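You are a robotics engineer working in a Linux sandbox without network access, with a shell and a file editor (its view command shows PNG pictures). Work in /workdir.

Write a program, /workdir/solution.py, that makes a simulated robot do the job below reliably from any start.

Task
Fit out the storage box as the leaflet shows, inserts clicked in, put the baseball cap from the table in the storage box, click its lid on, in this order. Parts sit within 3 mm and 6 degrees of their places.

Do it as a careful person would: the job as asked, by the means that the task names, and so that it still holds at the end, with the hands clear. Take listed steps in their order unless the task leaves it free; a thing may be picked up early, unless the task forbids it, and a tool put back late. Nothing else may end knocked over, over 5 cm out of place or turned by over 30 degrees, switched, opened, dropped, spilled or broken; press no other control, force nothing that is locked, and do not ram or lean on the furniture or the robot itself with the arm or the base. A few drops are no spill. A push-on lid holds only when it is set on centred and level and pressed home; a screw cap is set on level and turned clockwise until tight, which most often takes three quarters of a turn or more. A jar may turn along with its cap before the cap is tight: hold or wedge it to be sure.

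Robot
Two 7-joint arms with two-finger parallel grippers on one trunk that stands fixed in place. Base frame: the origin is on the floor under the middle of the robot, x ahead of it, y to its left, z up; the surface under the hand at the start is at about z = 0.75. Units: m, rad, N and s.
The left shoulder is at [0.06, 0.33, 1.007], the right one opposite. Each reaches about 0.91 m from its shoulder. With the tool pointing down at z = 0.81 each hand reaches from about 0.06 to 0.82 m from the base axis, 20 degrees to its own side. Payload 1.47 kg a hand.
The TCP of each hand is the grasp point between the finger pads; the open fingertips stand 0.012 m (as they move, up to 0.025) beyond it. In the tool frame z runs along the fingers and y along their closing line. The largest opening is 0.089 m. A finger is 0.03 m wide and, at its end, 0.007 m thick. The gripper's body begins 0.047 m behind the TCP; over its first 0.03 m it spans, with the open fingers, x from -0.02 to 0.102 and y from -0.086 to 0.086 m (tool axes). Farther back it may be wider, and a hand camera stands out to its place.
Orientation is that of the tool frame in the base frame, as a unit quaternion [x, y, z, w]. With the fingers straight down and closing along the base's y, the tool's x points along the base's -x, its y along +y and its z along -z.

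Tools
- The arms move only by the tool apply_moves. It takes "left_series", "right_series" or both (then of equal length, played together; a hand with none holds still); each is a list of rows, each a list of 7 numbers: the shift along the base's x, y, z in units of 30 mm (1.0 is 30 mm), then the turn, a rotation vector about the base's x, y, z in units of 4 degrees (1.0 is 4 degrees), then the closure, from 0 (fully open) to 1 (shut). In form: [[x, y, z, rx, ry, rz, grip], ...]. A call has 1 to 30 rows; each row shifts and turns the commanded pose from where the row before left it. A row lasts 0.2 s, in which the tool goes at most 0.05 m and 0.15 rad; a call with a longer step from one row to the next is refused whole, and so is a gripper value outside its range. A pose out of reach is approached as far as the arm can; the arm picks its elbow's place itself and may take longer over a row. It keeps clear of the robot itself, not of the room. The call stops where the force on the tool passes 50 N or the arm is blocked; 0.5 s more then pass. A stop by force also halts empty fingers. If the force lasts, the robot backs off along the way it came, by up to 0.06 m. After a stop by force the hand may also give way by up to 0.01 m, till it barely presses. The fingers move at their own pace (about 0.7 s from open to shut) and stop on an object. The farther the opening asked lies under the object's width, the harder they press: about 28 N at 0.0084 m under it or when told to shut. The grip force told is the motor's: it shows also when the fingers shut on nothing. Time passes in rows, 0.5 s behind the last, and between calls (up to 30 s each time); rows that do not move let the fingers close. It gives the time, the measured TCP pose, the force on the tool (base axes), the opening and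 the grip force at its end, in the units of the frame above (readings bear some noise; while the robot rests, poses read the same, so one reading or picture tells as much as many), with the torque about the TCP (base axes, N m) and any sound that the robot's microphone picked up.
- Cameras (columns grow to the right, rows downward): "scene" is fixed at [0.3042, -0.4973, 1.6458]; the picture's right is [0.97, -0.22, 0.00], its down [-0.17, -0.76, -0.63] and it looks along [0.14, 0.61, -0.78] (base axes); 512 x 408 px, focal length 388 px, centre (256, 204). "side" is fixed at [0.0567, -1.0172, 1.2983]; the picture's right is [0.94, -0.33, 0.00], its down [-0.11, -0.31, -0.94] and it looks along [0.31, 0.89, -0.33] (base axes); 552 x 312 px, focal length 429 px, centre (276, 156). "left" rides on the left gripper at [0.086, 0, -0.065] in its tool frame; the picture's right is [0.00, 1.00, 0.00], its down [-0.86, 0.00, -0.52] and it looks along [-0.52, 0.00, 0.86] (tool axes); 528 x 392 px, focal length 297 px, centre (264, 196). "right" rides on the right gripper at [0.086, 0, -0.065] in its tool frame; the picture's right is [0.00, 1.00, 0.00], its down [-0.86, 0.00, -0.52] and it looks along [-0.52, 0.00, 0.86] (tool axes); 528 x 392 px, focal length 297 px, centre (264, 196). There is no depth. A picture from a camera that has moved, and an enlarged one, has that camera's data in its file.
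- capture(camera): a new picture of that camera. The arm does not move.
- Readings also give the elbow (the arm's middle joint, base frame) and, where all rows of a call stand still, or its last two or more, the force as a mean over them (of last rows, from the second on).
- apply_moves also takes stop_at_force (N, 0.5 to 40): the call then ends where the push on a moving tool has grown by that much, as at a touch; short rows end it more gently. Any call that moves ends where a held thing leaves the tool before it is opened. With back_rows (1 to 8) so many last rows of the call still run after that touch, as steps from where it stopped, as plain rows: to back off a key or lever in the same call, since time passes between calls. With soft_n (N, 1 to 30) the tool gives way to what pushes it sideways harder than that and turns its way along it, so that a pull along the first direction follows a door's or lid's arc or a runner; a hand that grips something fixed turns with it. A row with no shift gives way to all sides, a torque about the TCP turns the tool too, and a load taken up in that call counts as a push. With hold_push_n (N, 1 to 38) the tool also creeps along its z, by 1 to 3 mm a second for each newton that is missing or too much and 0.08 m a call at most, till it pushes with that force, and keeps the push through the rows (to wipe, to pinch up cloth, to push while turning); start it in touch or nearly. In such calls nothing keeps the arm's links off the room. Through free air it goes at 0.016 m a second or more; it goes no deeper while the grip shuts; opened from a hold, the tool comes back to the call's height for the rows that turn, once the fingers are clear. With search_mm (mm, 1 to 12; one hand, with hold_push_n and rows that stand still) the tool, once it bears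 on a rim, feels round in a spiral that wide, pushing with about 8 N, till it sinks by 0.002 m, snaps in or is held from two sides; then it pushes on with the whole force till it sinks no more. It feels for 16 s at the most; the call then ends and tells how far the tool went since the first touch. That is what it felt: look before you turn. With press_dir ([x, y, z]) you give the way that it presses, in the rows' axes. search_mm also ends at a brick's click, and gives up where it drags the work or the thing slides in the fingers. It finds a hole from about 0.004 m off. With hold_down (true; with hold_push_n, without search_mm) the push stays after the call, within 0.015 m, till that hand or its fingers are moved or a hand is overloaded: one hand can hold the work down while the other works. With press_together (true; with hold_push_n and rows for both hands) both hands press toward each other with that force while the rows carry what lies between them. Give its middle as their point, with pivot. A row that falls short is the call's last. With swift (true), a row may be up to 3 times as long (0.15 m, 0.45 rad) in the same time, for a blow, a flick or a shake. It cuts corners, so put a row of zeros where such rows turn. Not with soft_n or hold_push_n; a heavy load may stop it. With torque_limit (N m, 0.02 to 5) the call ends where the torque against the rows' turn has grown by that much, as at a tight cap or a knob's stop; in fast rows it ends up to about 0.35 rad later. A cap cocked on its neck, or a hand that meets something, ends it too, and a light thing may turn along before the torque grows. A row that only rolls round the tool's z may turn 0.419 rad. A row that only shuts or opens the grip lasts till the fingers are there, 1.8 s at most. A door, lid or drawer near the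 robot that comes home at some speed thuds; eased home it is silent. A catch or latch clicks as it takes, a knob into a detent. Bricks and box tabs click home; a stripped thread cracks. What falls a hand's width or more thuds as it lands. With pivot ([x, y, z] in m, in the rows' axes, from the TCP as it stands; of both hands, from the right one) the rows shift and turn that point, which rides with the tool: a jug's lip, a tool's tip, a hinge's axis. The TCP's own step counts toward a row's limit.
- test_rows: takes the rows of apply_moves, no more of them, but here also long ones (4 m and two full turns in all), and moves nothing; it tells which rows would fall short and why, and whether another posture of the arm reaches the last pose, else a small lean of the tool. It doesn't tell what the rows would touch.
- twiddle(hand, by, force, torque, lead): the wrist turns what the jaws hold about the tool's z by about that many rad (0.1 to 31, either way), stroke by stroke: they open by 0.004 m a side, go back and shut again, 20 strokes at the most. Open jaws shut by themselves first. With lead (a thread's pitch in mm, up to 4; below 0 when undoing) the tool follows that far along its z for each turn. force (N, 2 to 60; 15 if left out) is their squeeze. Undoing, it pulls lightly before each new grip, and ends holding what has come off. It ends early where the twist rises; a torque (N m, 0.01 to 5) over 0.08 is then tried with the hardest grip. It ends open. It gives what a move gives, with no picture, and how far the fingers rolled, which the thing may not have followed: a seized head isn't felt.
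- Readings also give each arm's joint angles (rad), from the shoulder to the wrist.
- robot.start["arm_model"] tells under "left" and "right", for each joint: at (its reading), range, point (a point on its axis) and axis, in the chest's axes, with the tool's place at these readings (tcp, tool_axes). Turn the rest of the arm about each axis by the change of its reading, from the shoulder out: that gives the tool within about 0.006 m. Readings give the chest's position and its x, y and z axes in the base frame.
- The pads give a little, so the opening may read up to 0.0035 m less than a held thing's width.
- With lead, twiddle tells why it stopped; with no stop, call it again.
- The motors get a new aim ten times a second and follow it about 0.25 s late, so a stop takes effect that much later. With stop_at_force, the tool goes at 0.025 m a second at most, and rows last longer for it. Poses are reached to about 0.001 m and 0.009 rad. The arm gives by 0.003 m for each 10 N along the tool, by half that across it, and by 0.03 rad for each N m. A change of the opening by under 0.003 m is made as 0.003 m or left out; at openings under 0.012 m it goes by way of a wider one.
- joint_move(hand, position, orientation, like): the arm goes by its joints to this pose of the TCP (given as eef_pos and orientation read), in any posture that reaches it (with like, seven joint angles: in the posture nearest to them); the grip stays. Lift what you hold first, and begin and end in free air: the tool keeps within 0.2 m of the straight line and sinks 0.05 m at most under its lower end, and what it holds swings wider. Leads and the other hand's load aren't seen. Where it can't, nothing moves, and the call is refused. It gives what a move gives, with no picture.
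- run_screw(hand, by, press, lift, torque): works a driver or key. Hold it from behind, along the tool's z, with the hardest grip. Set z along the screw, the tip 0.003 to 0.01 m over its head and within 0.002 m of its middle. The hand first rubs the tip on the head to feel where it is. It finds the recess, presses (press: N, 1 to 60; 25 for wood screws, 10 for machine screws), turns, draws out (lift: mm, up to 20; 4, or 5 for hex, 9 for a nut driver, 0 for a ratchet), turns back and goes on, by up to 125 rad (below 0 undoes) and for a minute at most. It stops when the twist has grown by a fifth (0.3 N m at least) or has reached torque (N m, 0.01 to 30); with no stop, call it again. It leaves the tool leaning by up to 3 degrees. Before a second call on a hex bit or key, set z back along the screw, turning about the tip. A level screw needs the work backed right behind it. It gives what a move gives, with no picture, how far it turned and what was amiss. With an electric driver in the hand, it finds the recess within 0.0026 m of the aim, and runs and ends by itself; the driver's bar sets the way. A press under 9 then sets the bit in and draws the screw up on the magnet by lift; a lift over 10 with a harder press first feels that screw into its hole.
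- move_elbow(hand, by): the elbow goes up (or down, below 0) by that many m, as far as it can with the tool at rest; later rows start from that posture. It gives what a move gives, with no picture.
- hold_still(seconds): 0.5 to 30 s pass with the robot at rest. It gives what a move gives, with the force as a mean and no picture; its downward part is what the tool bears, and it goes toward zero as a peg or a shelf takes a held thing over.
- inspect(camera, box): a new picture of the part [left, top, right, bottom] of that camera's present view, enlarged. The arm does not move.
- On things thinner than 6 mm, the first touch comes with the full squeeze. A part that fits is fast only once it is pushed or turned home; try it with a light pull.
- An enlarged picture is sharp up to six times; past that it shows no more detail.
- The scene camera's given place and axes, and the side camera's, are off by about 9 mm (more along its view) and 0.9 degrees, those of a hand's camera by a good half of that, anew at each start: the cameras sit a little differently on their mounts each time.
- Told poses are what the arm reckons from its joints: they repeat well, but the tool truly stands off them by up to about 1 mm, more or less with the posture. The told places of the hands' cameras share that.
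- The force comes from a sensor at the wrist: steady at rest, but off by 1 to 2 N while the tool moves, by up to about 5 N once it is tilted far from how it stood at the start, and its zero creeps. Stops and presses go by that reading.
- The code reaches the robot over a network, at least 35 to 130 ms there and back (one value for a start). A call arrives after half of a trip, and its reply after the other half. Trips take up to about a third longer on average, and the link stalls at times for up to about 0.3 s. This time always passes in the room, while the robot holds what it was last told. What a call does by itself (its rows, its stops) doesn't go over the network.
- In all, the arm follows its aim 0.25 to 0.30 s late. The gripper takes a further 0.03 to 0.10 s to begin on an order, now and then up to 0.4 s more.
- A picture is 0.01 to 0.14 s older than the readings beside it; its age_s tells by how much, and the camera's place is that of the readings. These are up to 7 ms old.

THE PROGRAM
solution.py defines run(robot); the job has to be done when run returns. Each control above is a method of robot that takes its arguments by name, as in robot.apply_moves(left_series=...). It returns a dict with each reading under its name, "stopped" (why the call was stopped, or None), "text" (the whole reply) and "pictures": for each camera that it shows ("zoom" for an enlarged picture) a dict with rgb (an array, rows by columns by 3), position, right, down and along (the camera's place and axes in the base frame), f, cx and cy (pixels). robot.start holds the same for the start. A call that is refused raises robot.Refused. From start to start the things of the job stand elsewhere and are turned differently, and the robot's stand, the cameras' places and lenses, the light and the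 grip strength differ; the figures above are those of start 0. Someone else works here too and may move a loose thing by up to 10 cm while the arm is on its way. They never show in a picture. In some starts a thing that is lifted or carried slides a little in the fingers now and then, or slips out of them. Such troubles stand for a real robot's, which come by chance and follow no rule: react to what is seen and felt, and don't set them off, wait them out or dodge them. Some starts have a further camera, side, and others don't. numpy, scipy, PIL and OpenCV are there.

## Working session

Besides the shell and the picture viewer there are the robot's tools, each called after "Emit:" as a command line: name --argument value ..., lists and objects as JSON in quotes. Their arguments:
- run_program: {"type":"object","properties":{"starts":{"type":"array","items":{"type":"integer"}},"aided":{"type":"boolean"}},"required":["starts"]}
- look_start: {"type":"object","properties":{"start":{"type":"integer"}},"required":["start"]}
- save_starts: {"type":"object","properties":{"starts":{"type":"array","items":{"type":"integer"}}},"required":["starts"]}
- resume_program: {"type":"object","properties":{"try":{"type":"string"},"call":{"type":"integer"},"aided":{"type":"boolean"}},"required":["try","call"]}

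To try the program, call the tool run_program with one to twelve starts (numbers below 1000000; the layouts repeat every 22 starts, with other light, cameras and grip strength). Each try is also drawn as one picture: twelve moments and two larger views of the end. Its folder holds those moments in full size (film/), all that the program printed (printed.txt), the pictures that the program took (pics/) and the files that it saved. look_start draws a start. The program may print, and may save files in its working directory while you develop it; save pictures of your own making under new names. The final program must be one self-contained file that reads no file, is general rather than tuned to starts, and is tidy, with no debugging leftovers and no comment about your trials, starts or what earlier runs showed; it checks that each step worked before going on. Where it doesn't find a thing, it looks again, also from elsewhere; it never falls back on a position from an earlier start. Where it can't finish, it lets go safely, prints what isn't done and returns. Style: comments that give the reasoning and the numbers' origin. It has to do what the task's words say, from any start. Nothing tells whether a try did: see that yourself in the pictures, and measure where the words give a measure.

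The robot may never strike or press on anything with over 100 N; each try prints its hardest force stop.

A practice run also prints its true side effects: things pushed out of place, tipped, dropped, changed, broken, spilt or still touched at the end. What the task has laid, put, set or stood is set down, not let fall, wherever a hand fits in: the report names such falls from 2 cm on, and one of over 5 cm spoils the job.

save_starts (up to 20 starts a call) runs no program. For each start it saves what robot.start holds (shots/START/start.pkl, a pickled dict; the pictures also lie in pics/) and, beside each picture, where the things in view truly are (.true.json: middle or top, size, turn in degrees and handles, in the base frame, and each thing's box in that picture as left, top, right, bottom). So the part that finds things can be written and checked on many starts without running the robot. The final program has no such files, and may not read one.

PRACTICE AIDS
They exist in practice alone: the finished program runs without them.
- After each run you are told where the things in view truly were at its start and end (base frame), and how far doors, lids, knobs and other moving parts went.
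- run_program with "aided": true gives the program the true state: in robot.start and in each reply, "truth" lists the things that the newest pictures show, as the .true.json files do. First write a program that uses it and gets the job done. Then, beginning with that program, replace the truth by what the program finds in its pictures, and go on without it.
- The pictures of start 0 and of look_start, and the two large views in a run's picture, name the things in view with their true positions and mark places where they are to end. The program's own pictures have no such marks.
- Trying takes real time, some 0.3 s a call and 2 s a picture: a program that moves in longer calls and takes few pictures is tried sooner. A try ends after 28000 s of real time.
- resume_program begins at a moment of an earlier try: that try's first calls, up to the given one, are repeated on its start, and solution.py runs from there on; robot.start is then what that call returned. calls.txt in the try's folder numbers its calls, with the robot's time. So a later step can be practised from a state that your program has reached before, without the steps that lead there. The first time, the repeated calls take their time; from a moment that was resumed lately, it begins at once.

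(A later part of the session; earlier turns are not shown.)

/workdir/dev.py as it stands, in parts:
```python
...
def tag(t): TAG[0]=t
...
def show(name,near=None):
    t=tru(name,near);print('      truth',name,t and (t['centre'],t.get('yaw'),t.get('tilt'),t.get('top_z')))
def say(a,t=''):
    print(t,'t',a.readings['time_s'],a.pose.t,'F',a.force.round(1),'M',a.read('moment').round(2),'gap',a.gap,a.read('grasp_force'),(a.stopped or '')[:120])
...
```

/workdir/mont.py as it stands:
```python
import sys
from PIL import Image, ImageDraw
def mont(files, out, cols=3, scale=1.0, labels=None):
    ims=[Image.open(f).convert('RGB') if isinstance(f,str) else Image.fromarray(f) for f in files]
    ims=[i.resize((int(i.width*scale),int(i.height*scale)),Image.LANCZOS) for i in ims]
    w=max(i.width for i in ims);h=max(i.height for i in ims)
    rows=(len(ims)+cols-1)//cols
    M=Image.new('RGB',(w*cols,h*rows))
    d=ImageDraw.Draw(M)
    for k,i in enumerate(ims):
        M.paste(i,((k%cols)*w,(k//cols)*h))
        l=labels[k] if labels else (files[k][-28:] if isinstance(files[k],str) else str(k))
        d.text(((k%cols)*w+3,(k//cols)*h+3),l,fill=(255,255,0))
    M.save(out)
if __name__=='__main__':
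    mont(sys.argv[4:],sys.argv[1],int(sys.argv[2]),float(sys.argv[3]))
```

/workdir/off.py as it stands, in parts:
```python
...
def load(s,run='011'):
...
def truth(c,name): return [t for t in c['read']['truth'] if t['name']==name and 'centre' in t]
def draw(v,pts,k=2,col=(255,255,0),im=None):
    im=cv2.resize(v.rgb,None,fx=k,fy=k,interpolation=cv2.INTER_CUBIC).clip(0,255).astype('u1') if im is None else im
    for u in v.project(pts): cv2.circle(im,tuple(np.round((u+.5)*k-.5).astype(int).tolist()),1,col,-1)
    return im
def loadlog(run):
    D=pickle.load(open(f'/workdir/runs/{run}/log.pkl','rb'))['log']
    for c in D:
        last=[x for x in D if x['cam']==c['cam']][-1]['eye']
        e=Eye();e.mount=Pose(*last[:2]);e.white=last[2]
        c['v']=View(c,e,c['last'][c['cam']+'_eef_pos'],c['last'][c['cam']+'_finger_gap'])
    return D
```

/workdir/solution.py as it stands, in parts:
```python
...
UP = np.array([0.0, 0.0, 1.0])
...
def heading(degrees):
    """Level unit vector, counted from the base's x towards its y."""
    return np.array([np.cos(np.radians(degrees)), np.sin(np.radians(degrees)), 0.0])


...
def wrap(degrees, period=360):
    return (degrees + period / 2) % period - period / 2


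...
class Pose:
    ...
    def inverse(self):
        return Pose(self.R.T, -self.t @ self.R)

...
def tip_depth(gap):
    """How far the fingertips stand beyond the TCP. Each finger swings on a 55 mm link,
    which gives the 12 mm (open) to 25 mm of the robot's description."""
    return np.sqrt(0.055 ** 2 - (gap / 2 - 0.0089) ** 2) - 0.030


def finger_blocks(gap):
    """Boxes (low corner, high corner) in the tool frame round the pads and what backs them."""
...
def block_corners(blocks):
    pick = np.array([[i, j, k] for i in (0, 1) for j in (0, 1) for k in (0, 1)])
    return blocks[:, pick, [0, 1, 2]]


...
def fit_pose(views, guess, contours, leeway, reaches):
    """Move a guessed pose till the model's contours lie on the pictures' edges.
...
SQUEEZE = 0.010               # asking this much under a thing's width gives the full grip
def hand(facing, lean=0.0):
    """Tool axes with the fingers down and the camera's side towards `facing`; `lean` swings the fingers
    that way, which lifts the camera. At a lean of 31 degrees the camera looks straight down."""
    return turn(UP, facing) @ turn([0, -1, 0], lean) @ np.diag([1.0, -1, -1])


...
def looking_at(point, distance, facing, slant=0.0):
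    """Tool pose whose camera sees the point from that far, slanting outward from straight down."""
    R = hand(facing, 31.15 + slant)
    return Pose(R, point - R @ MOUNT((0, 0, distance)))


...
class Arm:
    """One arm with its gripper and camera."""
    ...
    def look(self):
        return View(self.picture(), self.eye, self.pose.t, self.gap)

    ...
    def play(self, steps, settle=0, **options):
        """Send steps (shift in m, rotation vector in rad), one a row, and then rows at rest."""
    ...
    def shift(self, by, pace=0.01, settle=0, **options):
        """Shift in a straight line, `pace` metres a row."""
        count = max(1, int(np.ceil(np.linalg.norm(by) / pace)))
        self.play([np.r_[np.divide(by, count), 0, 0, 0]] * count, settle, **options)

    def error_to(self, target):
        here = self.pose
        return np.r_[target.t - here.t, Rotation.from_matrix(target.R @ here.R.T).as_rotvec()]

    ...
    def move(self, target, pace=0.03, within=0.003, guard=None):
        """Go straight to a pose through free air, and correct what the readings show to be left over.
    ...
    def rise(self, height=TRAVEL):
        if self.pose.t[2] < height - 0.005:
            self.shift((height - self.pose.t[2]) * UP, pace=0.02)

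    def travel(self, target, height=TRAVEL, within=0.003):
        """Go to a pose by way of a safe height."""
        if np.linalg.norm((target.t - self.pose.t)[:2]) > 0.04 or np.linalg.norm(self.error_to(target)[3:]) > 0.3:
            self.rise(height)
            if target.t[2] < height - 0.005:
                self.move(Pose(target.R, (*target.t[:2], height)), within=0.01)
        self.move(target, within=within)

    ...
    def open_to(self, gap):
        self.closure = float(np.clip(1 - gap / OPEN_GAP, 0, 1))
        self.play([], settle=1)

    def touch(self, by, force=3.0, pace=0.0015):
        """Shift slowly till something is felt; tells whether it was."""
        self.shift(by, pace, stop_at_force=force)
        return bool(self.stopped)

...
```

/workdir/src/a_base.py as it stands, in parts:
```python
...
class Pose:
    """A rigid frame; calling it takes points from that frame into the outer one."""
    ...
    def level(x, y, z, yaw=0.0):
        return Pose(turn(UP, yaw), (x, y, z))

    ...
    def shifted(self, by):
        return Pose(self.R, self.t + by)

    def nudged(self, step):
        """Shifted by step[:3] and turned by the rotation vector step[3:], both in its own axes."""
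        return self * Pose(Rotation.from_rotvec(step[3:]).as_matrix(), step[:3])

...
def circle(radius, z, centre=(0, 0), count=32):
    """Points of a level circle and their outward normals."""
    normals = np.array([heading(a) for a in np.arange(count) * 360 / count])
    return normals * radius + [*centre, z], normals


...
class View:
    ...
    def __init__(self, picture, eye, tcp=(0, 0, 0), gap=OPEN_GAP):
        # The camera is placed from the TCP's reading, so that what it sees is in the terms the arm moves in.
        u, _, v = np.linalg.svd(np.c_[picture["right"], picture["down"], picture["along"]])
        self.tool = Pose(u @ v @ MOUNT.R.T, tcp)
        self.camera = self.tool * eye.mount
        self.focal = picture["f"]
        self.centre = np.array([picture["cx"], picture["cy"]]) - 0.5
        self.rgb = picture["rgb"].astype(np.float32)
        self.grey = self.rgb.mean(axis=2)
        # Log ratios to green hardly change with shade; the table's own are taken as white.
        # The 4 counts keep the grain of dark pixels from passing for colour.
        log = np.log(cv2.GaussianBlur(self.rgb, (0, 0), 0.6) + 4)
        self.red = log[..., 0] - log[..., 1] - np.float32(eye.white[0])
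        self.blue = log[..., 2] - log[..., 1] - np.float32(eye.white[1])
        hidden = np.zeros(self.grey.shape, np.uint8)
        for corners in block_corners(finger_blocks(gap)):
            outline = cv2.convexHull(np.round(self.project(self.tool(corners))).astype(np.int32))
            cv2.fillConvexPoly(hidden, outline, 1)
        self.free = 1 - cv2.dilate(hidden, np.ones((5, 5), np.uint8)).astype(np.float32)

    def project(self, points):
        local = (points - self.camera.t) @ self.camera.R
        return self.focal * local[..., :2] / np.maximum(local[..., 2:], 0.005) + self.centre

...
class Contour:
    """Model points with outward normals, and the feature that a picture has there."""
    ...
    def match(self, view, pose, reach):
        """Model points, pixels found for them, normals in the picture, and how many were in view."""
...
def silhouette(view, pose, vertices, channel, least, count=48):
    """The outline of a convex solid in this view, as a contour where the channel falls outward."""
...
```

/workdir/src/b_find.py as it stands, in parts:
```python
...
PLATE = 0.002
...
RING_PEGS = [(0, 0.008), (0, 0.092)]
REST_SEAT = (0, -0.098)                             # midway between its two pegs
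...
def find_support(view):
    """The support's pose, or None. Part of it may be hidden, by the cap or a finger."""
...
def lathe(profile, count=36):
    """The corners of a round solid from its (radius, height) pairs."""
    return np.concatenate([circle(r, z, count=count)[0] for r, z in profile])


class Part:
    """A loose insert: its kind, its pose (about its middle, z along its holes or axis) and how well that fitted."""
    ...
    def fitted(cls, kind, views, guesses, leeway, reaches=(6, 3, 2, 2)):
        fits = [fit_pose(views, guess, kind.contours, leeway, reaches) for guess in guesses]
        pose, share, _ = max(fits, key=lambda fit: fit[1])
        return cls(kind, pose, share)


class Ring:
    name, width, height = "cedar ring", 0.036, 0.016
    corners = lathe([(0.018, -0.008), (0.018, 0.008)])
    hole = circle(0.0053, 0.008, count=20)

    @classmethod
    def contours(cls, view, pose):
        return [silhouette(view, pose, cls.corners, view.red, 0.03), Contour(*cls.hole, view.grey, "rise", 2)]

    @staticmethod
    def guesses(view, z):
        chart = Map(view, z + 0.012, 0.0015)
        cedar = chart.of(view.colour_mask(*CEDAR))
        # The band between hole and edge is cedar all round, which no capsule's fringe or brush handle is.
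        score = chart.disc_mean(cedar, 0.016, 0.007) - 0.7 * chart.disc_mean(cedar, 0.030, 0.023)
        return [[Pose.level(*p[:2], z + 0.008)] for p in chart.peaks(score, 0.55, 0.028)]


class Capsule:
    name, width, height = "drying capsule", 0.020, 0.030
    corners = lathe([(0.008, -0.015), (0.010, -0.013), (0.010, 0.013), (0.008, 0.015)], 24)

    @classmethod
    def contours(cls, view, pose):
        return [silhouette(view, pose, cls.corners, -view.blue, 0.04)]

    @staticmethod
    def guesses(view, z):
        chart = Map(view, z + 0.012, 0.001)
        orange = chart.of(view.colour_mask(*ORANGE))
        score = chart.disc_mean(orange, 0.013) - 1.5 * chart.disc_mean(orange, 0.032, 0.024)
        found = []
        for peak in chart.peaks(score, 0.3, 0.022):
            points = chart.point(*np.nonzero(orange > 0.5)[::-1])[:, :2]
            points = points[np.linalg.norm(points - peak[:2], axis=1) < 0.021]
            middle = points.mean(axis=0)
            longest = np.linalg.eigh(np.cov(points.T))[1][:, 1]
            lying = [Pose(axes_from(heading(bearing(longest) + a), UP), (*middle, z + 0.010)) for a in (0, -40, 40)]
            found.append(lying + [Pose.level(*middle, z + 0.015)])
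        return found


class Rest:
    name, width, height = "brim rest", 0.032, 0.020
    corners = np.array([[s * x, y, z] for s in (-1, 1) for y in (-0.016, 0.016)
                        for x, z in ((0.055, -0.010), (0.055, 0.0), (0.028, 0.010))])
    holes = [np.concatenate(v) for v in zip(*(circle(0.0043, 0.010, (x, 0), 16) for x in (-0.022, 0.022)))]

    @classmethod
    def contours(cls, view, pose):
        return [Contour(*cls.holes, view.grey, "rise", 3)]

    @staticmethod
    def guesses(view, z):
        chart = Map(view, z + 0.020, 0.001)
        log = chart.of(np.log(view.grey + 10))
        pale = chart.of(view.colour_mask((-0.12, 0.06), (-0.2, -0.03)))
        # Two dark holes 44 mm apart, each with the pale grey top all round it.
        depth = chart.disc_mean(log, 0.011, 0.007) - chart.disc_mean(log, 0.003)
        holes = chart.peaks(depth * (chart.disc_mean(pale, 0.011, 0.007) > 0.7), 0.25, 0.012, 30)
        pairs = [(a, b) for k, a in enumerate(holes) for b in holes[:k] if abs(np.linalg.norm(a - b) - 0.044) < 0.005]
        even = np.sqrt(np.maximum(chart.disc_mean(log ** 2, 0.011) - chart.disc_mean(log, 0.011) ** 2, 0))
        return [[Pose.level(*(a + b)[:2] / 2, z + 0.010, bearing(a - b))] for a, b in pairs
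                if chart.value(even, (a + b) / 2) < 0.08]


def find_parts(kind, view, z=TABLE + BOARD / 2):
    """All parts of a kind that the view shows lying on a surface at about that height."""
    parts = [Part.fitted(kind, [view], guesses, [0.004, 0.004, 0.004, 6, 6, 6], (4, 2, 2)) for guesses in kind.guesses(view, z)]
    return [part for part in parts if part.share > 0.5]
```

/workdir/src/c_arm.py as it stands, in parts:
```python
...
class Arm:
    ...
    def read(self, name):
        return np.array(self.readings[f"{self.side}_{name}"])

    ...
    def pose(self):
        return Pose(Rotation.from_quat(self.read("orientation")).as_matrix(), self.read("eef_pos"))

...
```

View /workdir/v/a.png

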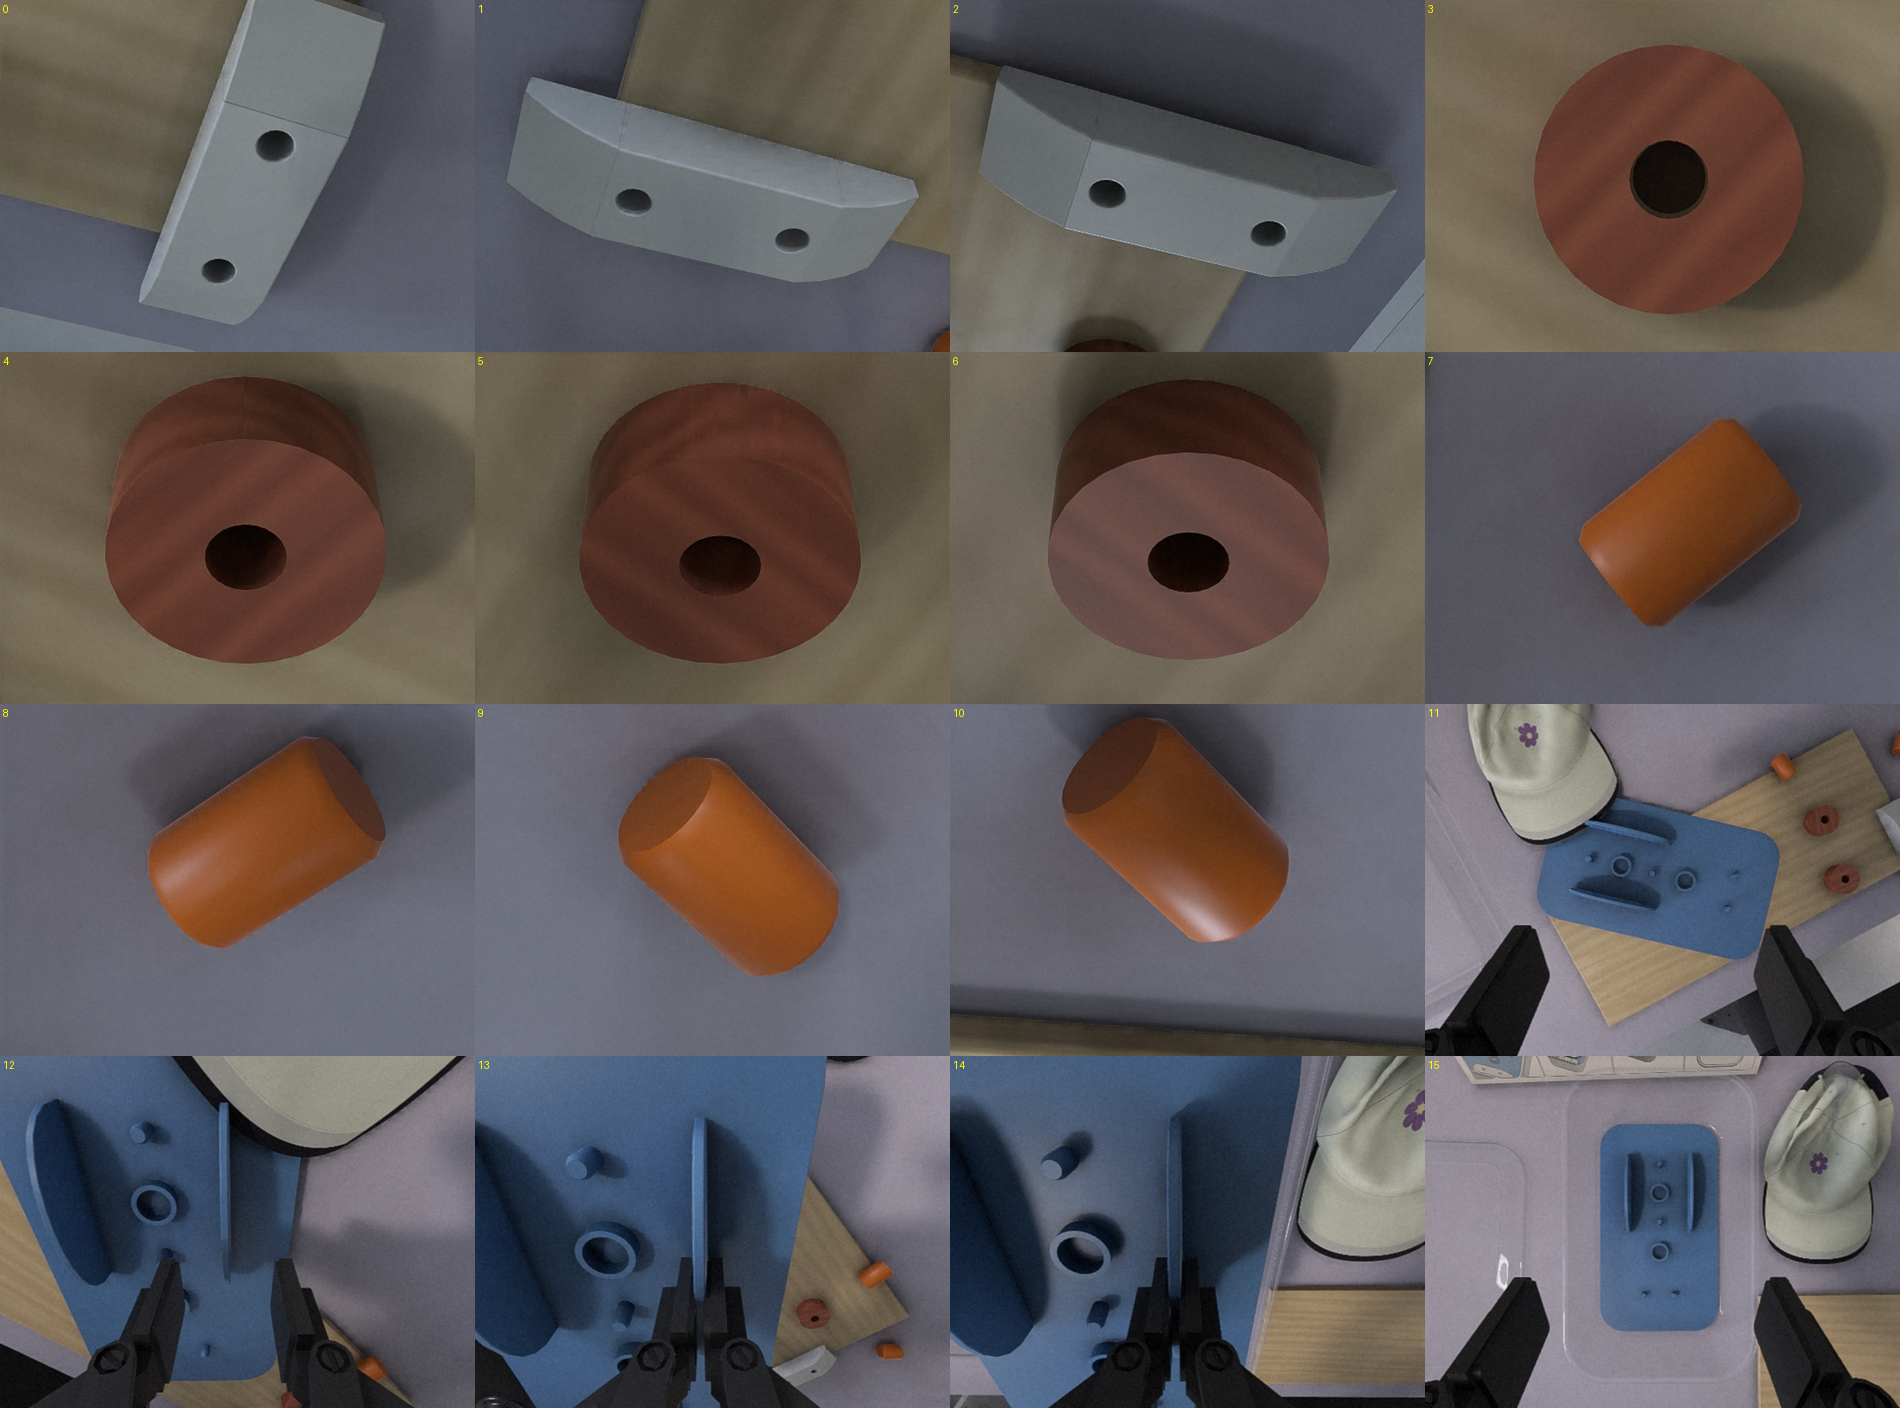

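```bash
cd /workdir && cat > t7.py <<'E'
from off import *
D=loadlog('012_start0')
def warm(v): return v.rgb[...,0]-v.rgb[...,1]*1.1
def ring(g): return lathe([(g[0],-g[1]),(g[0],g[1])],48),[circle(g[2],g[1])]
def caps(g): return lathe([(g[2],-g[1]),(g[0],-g[3]),(g[0],g[3]),(g[2],g[1])],48),[]
def rest(g):
    prof=[(g[0],-g[2]),(g[0],g[3]),(.046,g[6]),(.038,g[7]),(g[4],g[2])]
    return np.array([[s*x,y,z] for s in(1,-1) for y in(g[1],-g[1]) for x,z in prof]),[circle(g[5],g[2],(x,0)) for x in(.022,-.022)]
ims=[]
for name,model,g0,guess,ch in (('cedar ring',ring,[.0188,.008,.0054],Pose.level(.4665,-.126,.766),warm),('drying capsule',caps,[.0098,.015,.008,.013],None,warm),('brim rest',rest,[.055,.016,.01,-.005,.03,.0045,.0015,.006],Pose.level(.39,-.218,.768),lambda v:-v.blue*100)):
    V=[c['v'] for c in D if c['tag']==name and c['f']>400]
    if guess is None:
        guess=min(find_parts(Capsule,D[1]['v']),key=lambda p:p.pose.t[1]).pose;guess=Pose(guess.R,[.509,-.277,.76])
    n=len(g0);x=np.r_[g0,np.zeros(6+3*len(V))];x0=x.copy()
    P=lambda x,i:guess.nudged(x[n:n+6]*[1,1,1,30,30,30]).shifted(x[n+6+3*i:n+9+3*i])
    for w in(20,12,6,3,2,2):
        obs=[]
        for i,v in enumerate(V):
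            vs,cs=model(x[:n]);pose=P(x,i)
            c=ch(v)
            s=silhouette(v,pose,vs,c,0.2,120)
            if name=='brim rest':
                p1=Contour(s.points,s.normals,v.grey,'fall',2,s.tangents).match(v,pose,w)
            else: p1=s.match(v,pose,w)
            # express points as mixtures of two vertices
            p,f,nn,_=p1
            a=vs[:,None];b=vs[None];ab=b-a;W=[]
            hull=cv2.convexHull(v.project(pose(vs)).astype('f4'),returnPoints=False)[:,0];h2=np.roll(hull,-1)
            A=vs[hull];B=vs[h2];t=np.clip(((p[:,None]-A)*(B-A)).sum(2)/((B-A)**2).sum(1),0,1);d=np.linalg.norm(A+t[...,None]*(B-A)-p[:,None],axis=2);k=d.argmin(1)
            obs.append((i,-1,(hull[k],h2[k],t[np.arange(len(k)),k][:,None]),f,nn))
            for j,cc in enumerate(cs):
                p,f,nn,_=Contour(*cc,v.grey,'rise',2).match(v,pose,w)
                obs.append((i,j,np.abs(p[:,None]-cc[0]).sum(2).argmin(1),f,nn))
        def res(x):
            vs,cs=model(x[:n])
            return np.r_[np.concatenate([((V[i].project(P(x,i)(vs[k[0]]*(1-k[2])+vs[k[1]]*k[2] if j<0 else cs[j][0][k]))-f)*nn).sum(1) for i,j,k,f,nn in obs]),x[n+6:]/.0003,(x-x0)[:n+6]/.01]
        s=least_squares(res,x,loss='cauchy',f_scale=max(.5,w/4),x_scale=.001);x=s.x
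    print(name,np.median(abs(s.fun)),x[:n]*1000,P(x,0).t*1000,x[n+6:]*1000)
    for i,v in enumerate(V[:4]):
        vs,cs=model(x[:n]);ims.append(draw(v,P(x,i)(np.concatenate([vs]+[c[0] for c in cs])),1))
mont(ims,'v/a.png',4,.9)
E
python3 t7.py
```

```text
cedar ring 0.152397050277142 [18.91  7.97  5.48] [ 466.4  -125.96  766.01] [-0.08  0.35 -0.02  0.29 -0.07 -0.01 -0.15 -0.05 -0.04  0.17  0.05  0.12]
drying capsule 0.8418375483222659 [13.38 15.    8.   13.05] [ 508.73 -277.87  752.15] [-0.51  0.06 -8.64  0.05  1.1  -0.02  0.01 -0.07  0.02 -1.69 -0.02  0.  ]
brim rest 0.12616440954653332 [54.93 15.85  9.75 -3.   29.11  4.54  2.84  6.78] [ 389.17 -218.23  767.27] [-0.1  -0.02 -0.06  0.21 -0.39  0.   -0.    0.17  0.44]
```

View /workdir/v/a.png

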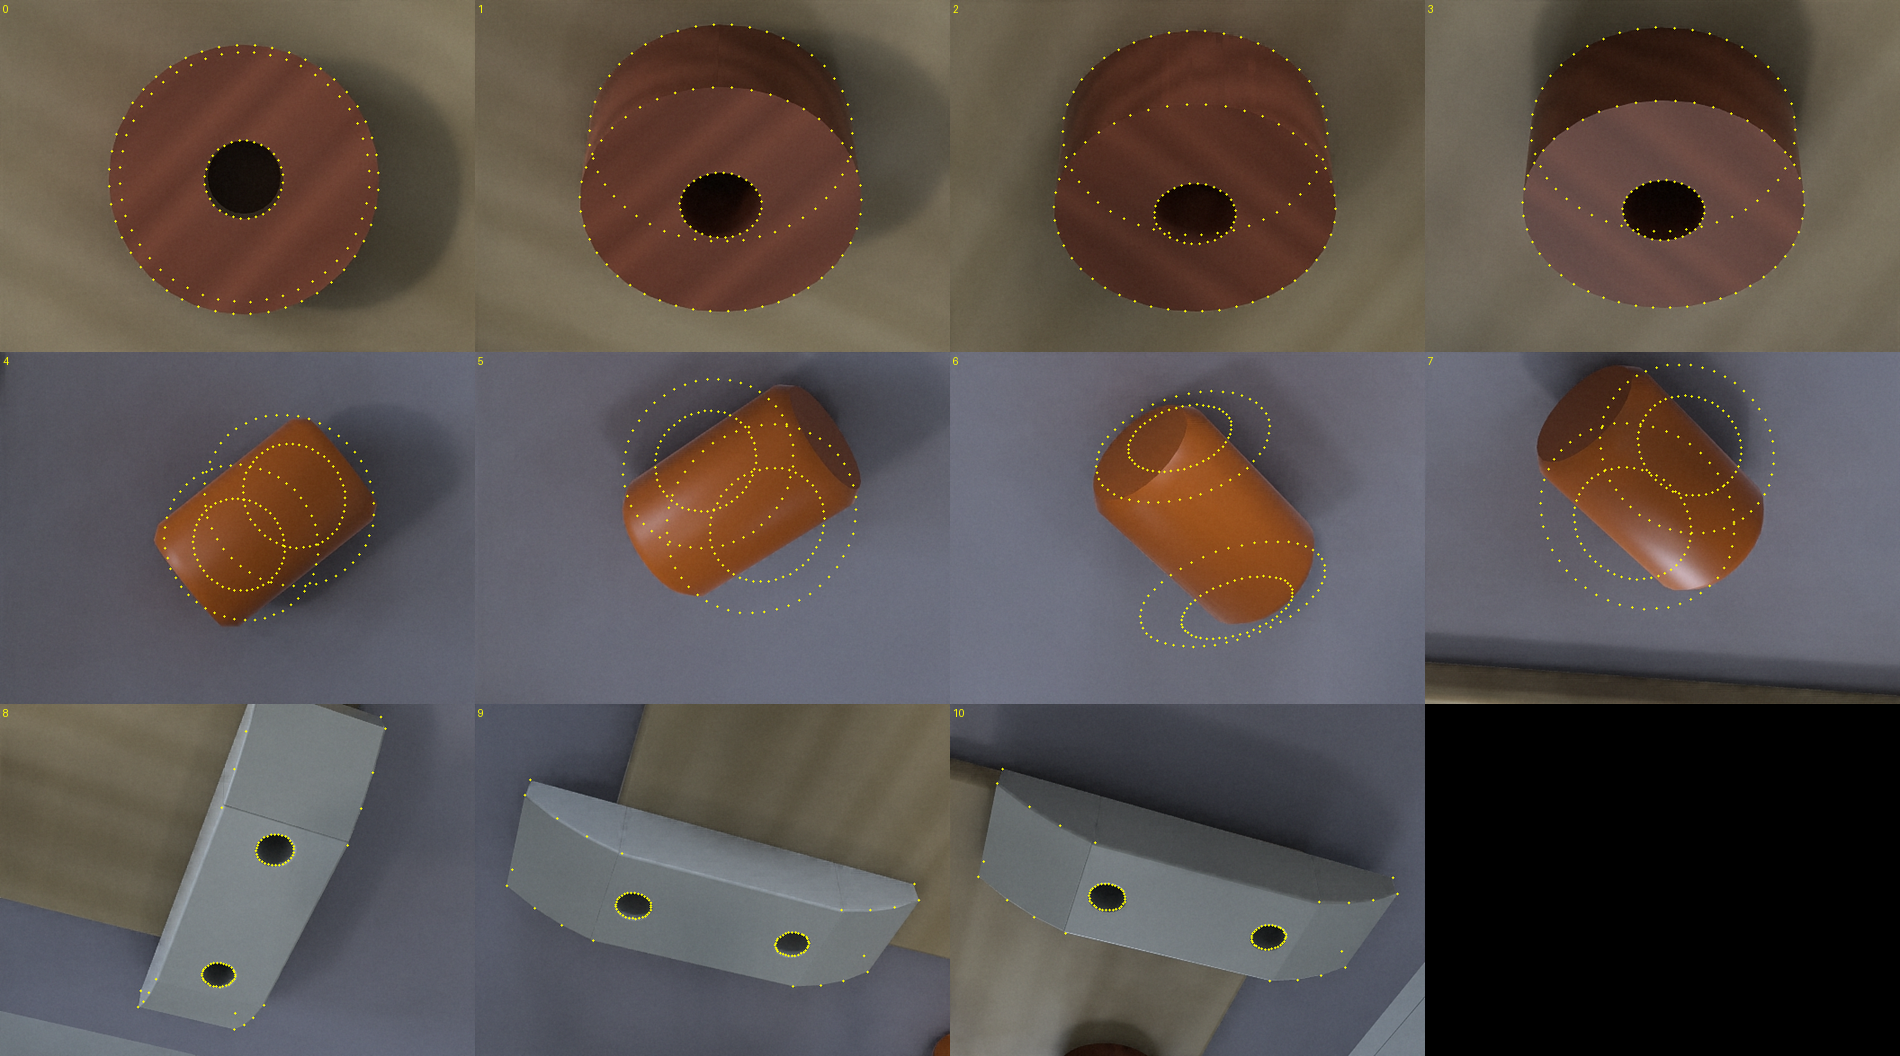

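```bash
cd /workdir && sed -i 's/guess=min(find_parts(Capsule.*$/guess=Pose(axes_from(heading(-45),UP),[.509,-.277,.76])/' t7.py && python3 t7.py | grep dry && python3 - <<'E'
s=open('/workdir/src/b_find.py').read()
s=s.replace('"cedar ring", 0.036, 0.016','"cedar ring", 0.037, 0.016').replace('lathe([(0.018, -0.008), (0.018, 0.008)])','lathe([(0.0189, -0.008), (0.0189, 0.008)])').replace('circle(0.0053','circle(0.0055')
s=s.replace('cls.corners, view.red, 0.03)','cls.corners, view.warmth, 1.5)').replace('cls.corners, -view.blue, 0.04)','cls.corners, view.warmth, 2.5)')
s=s.replace('((0.055, -0.010), (0.055, 0.0), (0.028, 0.010))','((0.055, -0.010), (0.055, -0.003), (0.046, 0.003), (0.038, 0.007), (0.029, 0.010))').replace('circle(0.0043, 0.010','circle(0.0045, 0.010')
open('/workdir/src/b_find.py','w').write(s)
s=open('/workdir/src/a_base.py').read()
s=s.replace('''        hidden = np.zeros''','''        # For placing an edge a channel has to be linear. This one is nil on the wood, lit or shaded.
        self.warmth = self.rgb[..., 0] - np.float32(np.exp(eye.white[0] + 0.1)) * self.rgb[..., 1]
        hidden = np.zeros''')
open('/workdir/src/a_base.py','w').write(s)
E
```

```text
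drying capsule 0.1176567063393312 [ 9.94 14.99  8.42 12.95] [ 508.68 -277.76  760.05] [-0.19  0.01 -0.11 -0.02  0.04 -0.05  0.05  0.01  0.06  0.06 -0.06  0.1 ]
```

```bash
cd /workdir && sed -i 's/lathe(\[(0.008, -0.015), (0.010, -0.013), (0.010, 0.013), (0.008, 0.015)\], 24)/lathe([(0.0084, -0.015), (0.00995, -0.013), (0.00995, 0.013), (0.0084, 0.015)], 24)/' src/b_find.py && cat > build.py <<'E'
import sys,glob,pickle
s=''.join(open(f).read() for f in sorted(glob.glob('/workdir/src/*.py')))
if len(sys.argv)>1:
    s+=open('/workdir/dev.py').read()+open(sys.argv[1]).read()
if len(sys.argv)>2:
    D=pickle.load(open(f'/workdir/runs/{sys.argv[2]}/log.pkl','rb'))['log']
    s+='\nEYES=%r\n'%{c['cam']:[x.tolist() for x in c['eye']] for c in D}
open('/workdir/solution.py','w').write(s)
compile(s,'solution.py','exec')
E
cat >> dev.py <<'E'
def resume(robot):
    rd=dict(robot.start,stopped=None);A={s:Arm(robot,s,rd) for s in('left','right')}
    for s,(R,t,w) in EYES.items(): A[s].eye.mount=Pose(R,t);A[s].eye.white=np.array(w)
    return A['left'],A['right']
def dp(a,b):
    d=b.t-a.t;return '%s mm %s deg'%((d*1000).round(1),np.degrees(Rotation.from_matrix(b.R@a.R.T).as_rotvec()).round(1))
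E
cat > exp/e2.py <<'E'
def grip_pose(centre,floor,facing,lean,width,ahead,clear=.002):
    R=hand(facing,lean);tip=tip_depth(width)
    z=floor+clear-(block_corners(finger_blocks(width)[:2]).reshape(-1,3)@R[2]).min()
    return Pose(R,np.r_[centre[:2],z]+(ahead-tip*np.sin(np.radians(lean)))*heading(facing))
def press(a,F,step=.002):
    p0=a.pose;f0=a.force;tot=np.zeros(6);a.clicked=False
    for k in range(25):
        e=a.error_to(p0);f=a.force-f0
        if f[2]>F or a.clicked: break
        d=np.r_[e[:2],-step,e[3:]];tot+=d
        a.play([d]);print('  p',(tot[:3]*1000).round(1),(a.error_to(p0)[:3]*-1000).round(1),np.degrees(-a.error_to(p0)[3:]).round(1),(a.force-f0).round(1),a.stopped or '')
        if a.stopped: break
    return tot
def fit(L,kind,part,sup,seat,facing,lean,ahead,pf,F=25):
    L.open_to(kind.width+.022);floor=part.pose.t[2]-kind.height/2
    L.travel(grip_pose(part.pose.t,floor,pf,lean,kind.width,ahead).shifted(.05*UP));tag('pre');v=L.look()
    part=Part.fitted(kind,[v],[part.pose],[.005,.005,.005,8,8,8],(10,5,2,2));print(kind.name,part.pose.t,part.pose.tilt,part.share);show(kind.name,part.pose.t)
    if kind is Rest: pf=pf+wrap(part.pose.yaw-pf,180)
    T=grip_pose(part.pose.t,.758,pf,lean,kind.width,ahead);L.move(T.shifted(.02*UP),within=.001);L.move(T,.004,.001)
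    L.open_to(kind.width-SQUEEZE);say(L,'grip');held=L.pose.inverse()*Pose.level(*part.pose.t[:2],.758+kind.height/2,pf)
    L.rise();tag('held');v=L.look()
    goal=lambda:sup*Pose.level(*seat,PLATE+kind.height/2,facing)
    for hgt in(.09,.024):
        L.travel((goal()*held.inverse()).shifted(hgt*UP),within=.001);tag('over');v=L.look()
        p=Part.fitted(kind,[v],[L.pose*held],[.003,.001,.003,.5,4,.5],(6,3,2,2));print(' inhand',dp(L.pose*held,p.pose),p.share);held=L.pose.inverse()*p.pose
        s,sh,n=fit_pose([v],sup,support_contours,[.003,.003,.002,.2,.2,1],(6,3,2,2));print(' sup',s.t,s.yaw,sh,n);sup=Pose.level(*s.t,s.yaw)
    T=goal()*held.inverse();L.move(T.shifted(.018*UP),.004,.0003)
    L.touch(-.022*UP,2,.001);say(L,'touch');print('  vs goal',dp(T,L.pose))
    tot=press(L,F);L.play([-tot/2]*2);say(L,'back');print('  vs goal',dp(T,L.pose))
    tag('in');L.look();show(kind.name,goal().t)
    L.shift(.004*UP,.001);say(L,'pull');L.shift(-.004*UP,.002)
    L.open_to(kind.width+.005);L.shift(.04*UP,.005);L.rise();L.open_to(1)
    L.travel(looking_at(sup.t,.3,0));tag('done');L.look();show(kind.name,goal().t);show('crown support');show('storage box')
    return sup
def experiment(robot):
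    L,R=resume(robot)
    sup=find_support(L.look());print(sup.t,sup.yaw)
    sup=fit(L,Rest,Part(Rest,Pose.level(.39,-.218,.768,0)),sup,REST_SEAT,0,15,0,0)
    sup=fit(L,Ring,Part(Ring,Pose.level(.386,-.114,.766,0)),sup,RING_PEGS[0],90,25,.004,-20)
E
python3 build.py exp/e2.py 012_start0
```

```text
(no output)
```

Emit:
resume_program --try "012_start0" --call 73 --aided true

```text
start 0: the program ran to its end; ended at 184 s after 52 calls; force stops 0; side effects: none; picture: runs/013_start0/film.png
truly, at the start (base frame, m): storage box middle [0.652, 0.4, 0.8], turned -90.0 degrees; crown support middle [0.503, 0.096, 0.779], turned -41.0 degrees; brim rest middle [0.39, -0.218, 0.768], turned 0.0 degrees; cedar ring middle [0.386, -0.114, 0.766], turned -89.0 degrees; drying capsule middle [0.552, -0.114, 0.768], turned 98.0 degrees; cedar ring middle [0.467, -0.126, 0.766], turned -17.0 degrees; drying capsule middle [0.509, -0.277, 0.76], turned 45.0 degrees; baseball cap middle [0.766, 0.153, 0.766], its own corners [[0.63, 0.236, 0.754], [0.63, 0.09, 0.758], [0.843, 0.073, 0.77], [0.841, 0.204, 0.754]], 72% lying open; storage box top [0.652, 0.4, 0.753], turned -90.0 degrees; box lid middle [0.598, 0.713, 0.758], turned -92.0 degrees; cap storage board middle [0.455, 0.012, 0.754], turned -89.0 degrees
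truly, at the end (base frame, m): storage box middle [0.652, 0.399, 0.8], turned -90.0 degrees; crown support middle [0.652, 0.4, 0.774], turned -89.0 degrees; brim rest middle [0.554, 0.399, 0.765], turned -90.0 degrees; cedar ring middle [0.586, 0.253, 0.758], turned -172.0 degrees; drying capsule middle [0.553, -0.114, 0.768], turned 95.0 degrees; cedar ring middle [0.467, -0.126, 0.766], turned -17.0 degrees; drying capsule middle [0.509, -0.277, 0.76], turned 45.0 degrees; baseball cap middle [0.766, 0.153, 0.764], its own corners [[0.628, 0.235, 0.753], [0.631, 0.088, 0.753], [0.844, 0.074, 0.772], [0.84, 0.204, 0.753]], 73% lying open; storage box top [0.652, 0.399, 0.753], turned -90.0 degrees; box lid middle [0.598, 0.713, 0.758], turned -92.0 degrees; cap storage board middle [0.455, 0.012, 0.754], turned -89.0 degrees; cap brush middle [0.609, -0.528, 0.766], turned -62.0 degrees; cap storage leaflet middle [0.968, 0.47, 0.883], turned -88.0 degrees
.9185185185185185 124
 inhand [ 0.1  0.5 -0.8] mm [0.7 0.1 0. ] deg 1.0
 sup [0.6519 0.4012 0.7515] -89.60405285025269 1.0 87
touch t 145.4 [0.5545 0.4088 0.7836] F [ 0.  -0.5  0.3] M [0.09 0.   0.01] gap 0.032 25.9 stopped in row 20 (left hand): the force on the tool changed by as much as was asked; the commanded pose now lies on the
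  vs goal [ 0.7 -0.3  0.3] mm [ 0.1  0.3 -0.3] deg
  p [ 0.  0. -2.] [ 0.1 -0.1 -0.2] [ 0.3 -0.  -0.1] [-0.5 -0.1  3.5] 
  p [-0.1  0.1 -4. ] [ 0.6 -0.1 -0.3] [ 0.3 -0.   0.4] [ 0.3 -0.3  6.7] 
  p [-0.7  0.2 -6. ] [ 0.3 -0.  -0.4] [-0. -0. -0.] [-1.1 -1.2 10.3] 
  p [-1.   0.2 -8. ] [ 0.4  0.1 -0.4] [-0. -0. -0.] [-1.5 -0.9 14.2] 
  p [ -1.4   0.1 -10. ] [ 0.7  0.2 -0.4] [-0.1  0.1 -0. ] [-3.  -0.5 17.4] 
  p [ -2.1  -0.1 -12. ] [ 0.8  0.2 -0.5] [-0.2 -0.1  0. ] [-1.5  0.7 19.3] 
  p [ -2.9  -0.3 -14. ] [ 0.8  0.2 -0.7] [-0.3 -0.3  0. ] [-1.   1.4 22.2] 
  p [ -3.7  -0.5 -16. ] [ 1.  -0.1 -0.9] [-0.2 -0.4  0.1] [-1.1  0.3 24.3] 
  p [ -4.7  -0.4 -18. ] [ 1.1 -0.3 -1.4] [ 0.2 -0.3 -0.1] [-0.7 -0.4 28.5] 
back t 154.1 [0.5539 0.409  0.7831] F [ 0.4 -0.9 -0.1] M [ 0.14  0.06 -0.01] gap 0.032 25.6 
  vs goal [ 0.1 -0.1 -0.2] mm [-0.1  0.3 -0.2] deg
      truth brim rest ([0.554, 0.399, 0.766], -90.0, 1, None)
pull t 155.6 [0.5541 0.4093 0.7877] F [ 0.3 -0.7 -0.2] M [ 0.1   0.05 -0.02] gap 0.032 26.4 
      truth brim rest ([0.554, 0.399, 0.765], -90.0, 0, None)
      truth crown support ([0.652, 0.4, 0.774], -89.0, 0, None)
      truth storage box ([0.652, 0.399, 0.8], -90.0, 0, None)
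cedar ring [ 0.3872 -0.114   0.7664] 3.5586267908673643 0.9411764705882353
      truth cedar ring ([0.386, -0.114, 0.766], -89.0, 0, None)
grip t 178.7 [ 0.3817 -0.1121  0.7877] F [-0.2 -0.6  0.9] M [0.   0.01 0.02] gap 0.0364 24.1 
   >> 184.4 ['heard: thud']
90,25,.004,-20)
  File "solution.py", line 846, in fit
    L.travel((goal()*held.inverse()).shifted(hgt*UP),within=.001);tag('over');v=L.look()
    ~~~~~~~~^^^^^^^^^^^^^^^^^^^^^^^^^^^^^^^^^^^^^^^^^^^^^^^^^^^^^
  File "solution.py", line 752, in travel
    self.move(Pose(target.R, (*target.t[:2], height)), within=0.01)
    ~~~~~~~~~^^^^^^^^^^^^^^^^^^^^^^^^^^^^^^^^^^^^^^^^^^^^^^^^^^^^^^
  File "solution.py", line 741, in move
    raise Trouble(f"the {self.side} hand stopped {left / MM:.0f} mm short ({self.stopped or 'out of reach'})")
<run_path>.Trouble: the left hand stopped 138 mm short (stopped in row 16 (left hand): the held thing left the tool; the commanded pose is now the measured one)
```

```bash
cd /workdir && head -12 runs/013_start0/printed.txt; tail -12 runs/013_start0/calls.txt; python3 - <<'E'
from off import *
D=loadlog('013_start0')
mont([c['rgb'] for c in D],'v/a.png',3,1,[c['tag'] for c in D])
E
```

```text
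[0.6526 0.3999 0.7513] -89.66373149843842
brim rest [ 0.3886 -0.2172  0.7633] 3.775676614363439 1.0
      truth brim rest ([0.39, -0.218, 0.768], 0.0, 0, None)
grip t 125.9 [ 0.3819 -0.2169  0.7867] F [ 0.  -0.1  0.1] M [0.03 0.01 0.01] gap 0.032 25.5 
 inhand [ 0.2 -2.2 -0.4] mm [-0.3  0.1 -0.2] deg 1.0
 sup [0.6518 0.4014 0.7513] -89.56445270387226 0.9185185185185185 124
 inhand [ 0.1  0.5 -0.8] mm [0.7 0.1 0. ] deg 1.0
 sup [0.6519 0.4012 0.7515] -89.60405285025269 1.0 87
touch t 145.4 [0.5545 0.4088 0.7836] F [ 0.  -0.5  0.3] M [0.09 0.   0.01] gap 0.032 25.9 stopped in row 20 (left hand): the force on the tool changed by as much as was asked; the commanded pose now lies on the
  vs goal [ 0.7 -0.3  0.3] mm [ 0.1  0.3 -0.3] deg
  p [ 0.  0. -2.] [ 0.1 -0.1 -0.2] [ 0.3 -0.  -0.1] [-0.5 -0.1  3.5] 
  p [-0.1  0.1 -4. ] [ 0.6 -0.1 -0.3] [ 0.3 -0.   0.4] [ 0.3 -0.3  6.7] 
114 166.7 s apply_moves
115 166.8 s capture
116 168.0 s apply_moves
117 172.7 s apply_moves
118 174.1 s apply_moves
119 174.2 s capture
120 175.4 s apply_moves
121 177.4 s apply_moves
122 178.7 s apply_moves
123 180.7 s apply_moves
124 180.8 s capture
125 184.4 s apply_moves
```

View /workdir/v/a.png

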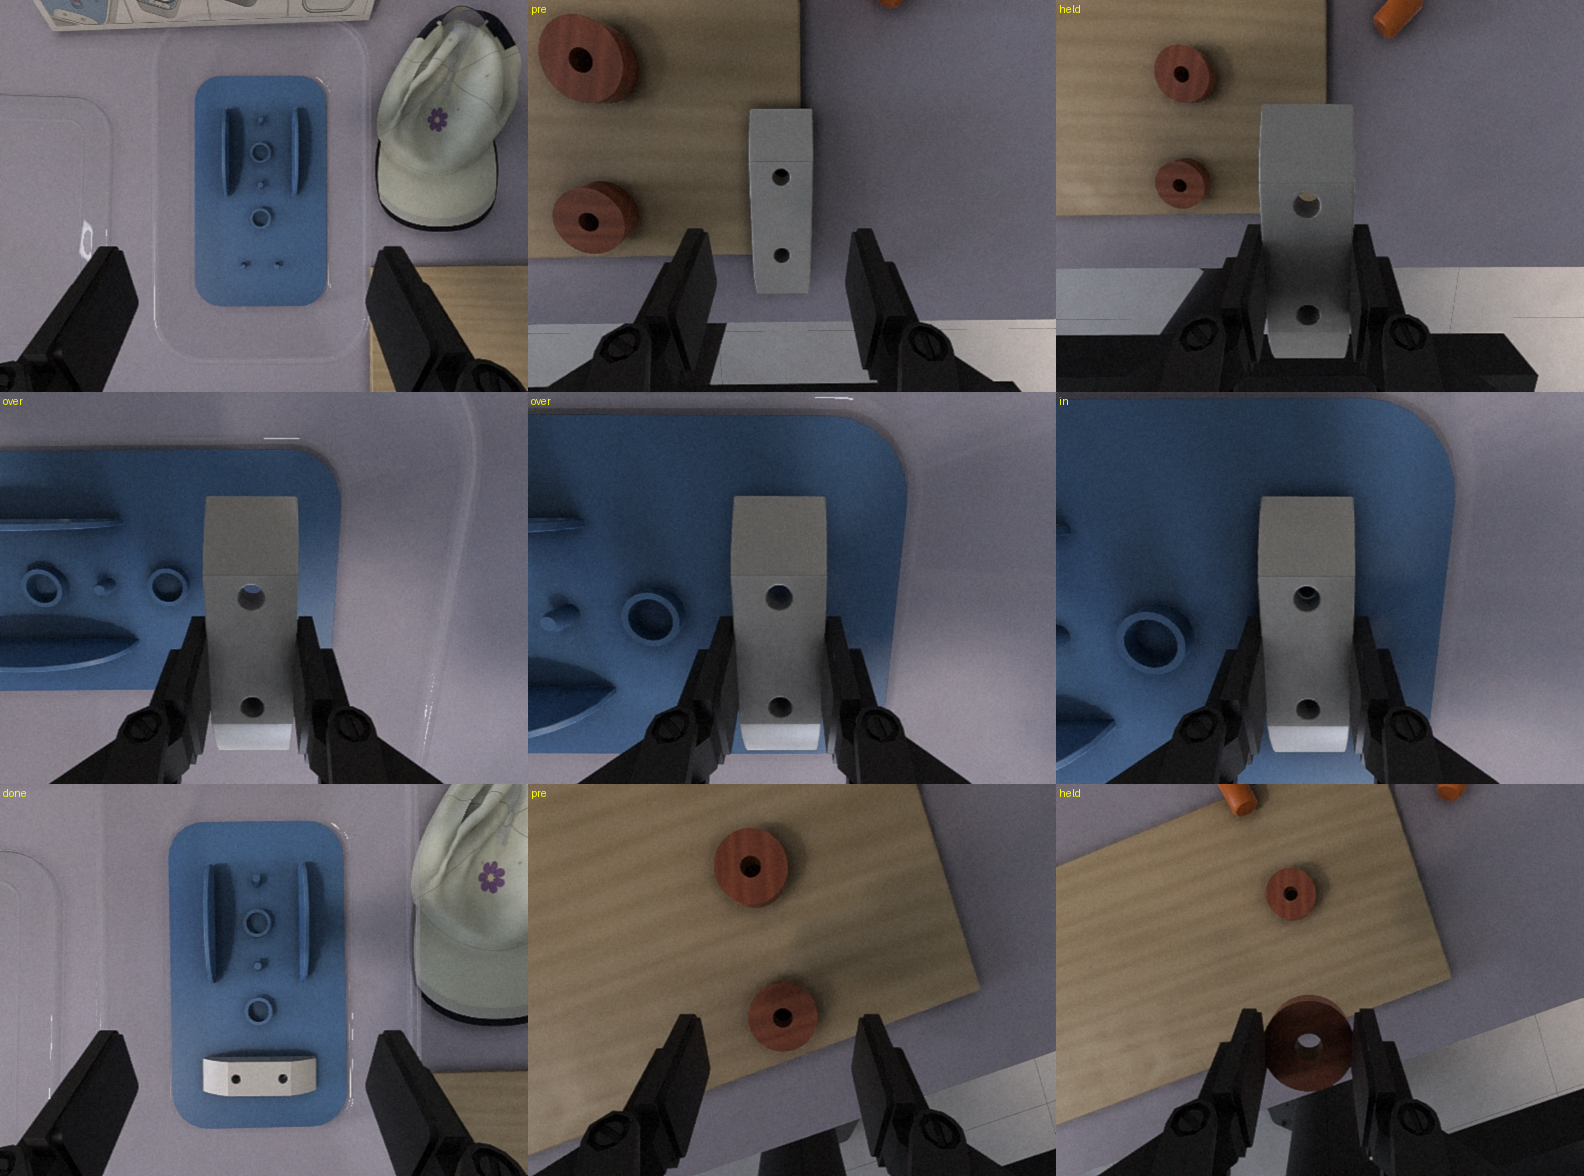

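```bash
cd /workdir && python3 - <<'E'
from off import *
D=loadlog('013_start0')
v=D[-1]['v'];print(truth(D[-1],'cedar ring'),v.tool.t)
g=Pose.level(*truth(D[-1],'cedar ring')[0]['centre'],-20)
p=Part.fitted(Ring,[v],[g],[.003,.003,.003,8,8,1],(8,4,2,2));h=v.tool.inverse()*p.pose;print(p.pose.t*1000,p.pose.R[:,2],p.share,h.t*1000,h.R[:,2])
v.rgb*=3
mont([draw(v,p.pose(np.r_[Ring.corners,Ring.hole[0]]),4)[750:1350,700:1400]],'v/a.png',1,1)
E
```

```text
[{'name': 'cedar ring', 'centre': [0.386, -0.114, 0.881], 'size': [0.038, 0.036, 0.016], 'yaw': -92.0, 'tilt': 1, 'foot_top_z': [0.872, 0.889]}, {'name': 'cedar ring', 'centre': [0.467, -0.126, 0.766], 'size': [0.038, 0.036, 0.016], 'yaw': -17.0, 'tilt': 0, 'foot_top_z': [0.758, 0.774]}] [ 0.38 -0.11  0.91]
[ 386.32 -113.94  881.37] [-0.   -0.01  1.  ] 0.6666666666666666 [-6.66 -0.   28.7 ] [ 0.42  0.01 -0.91]
```

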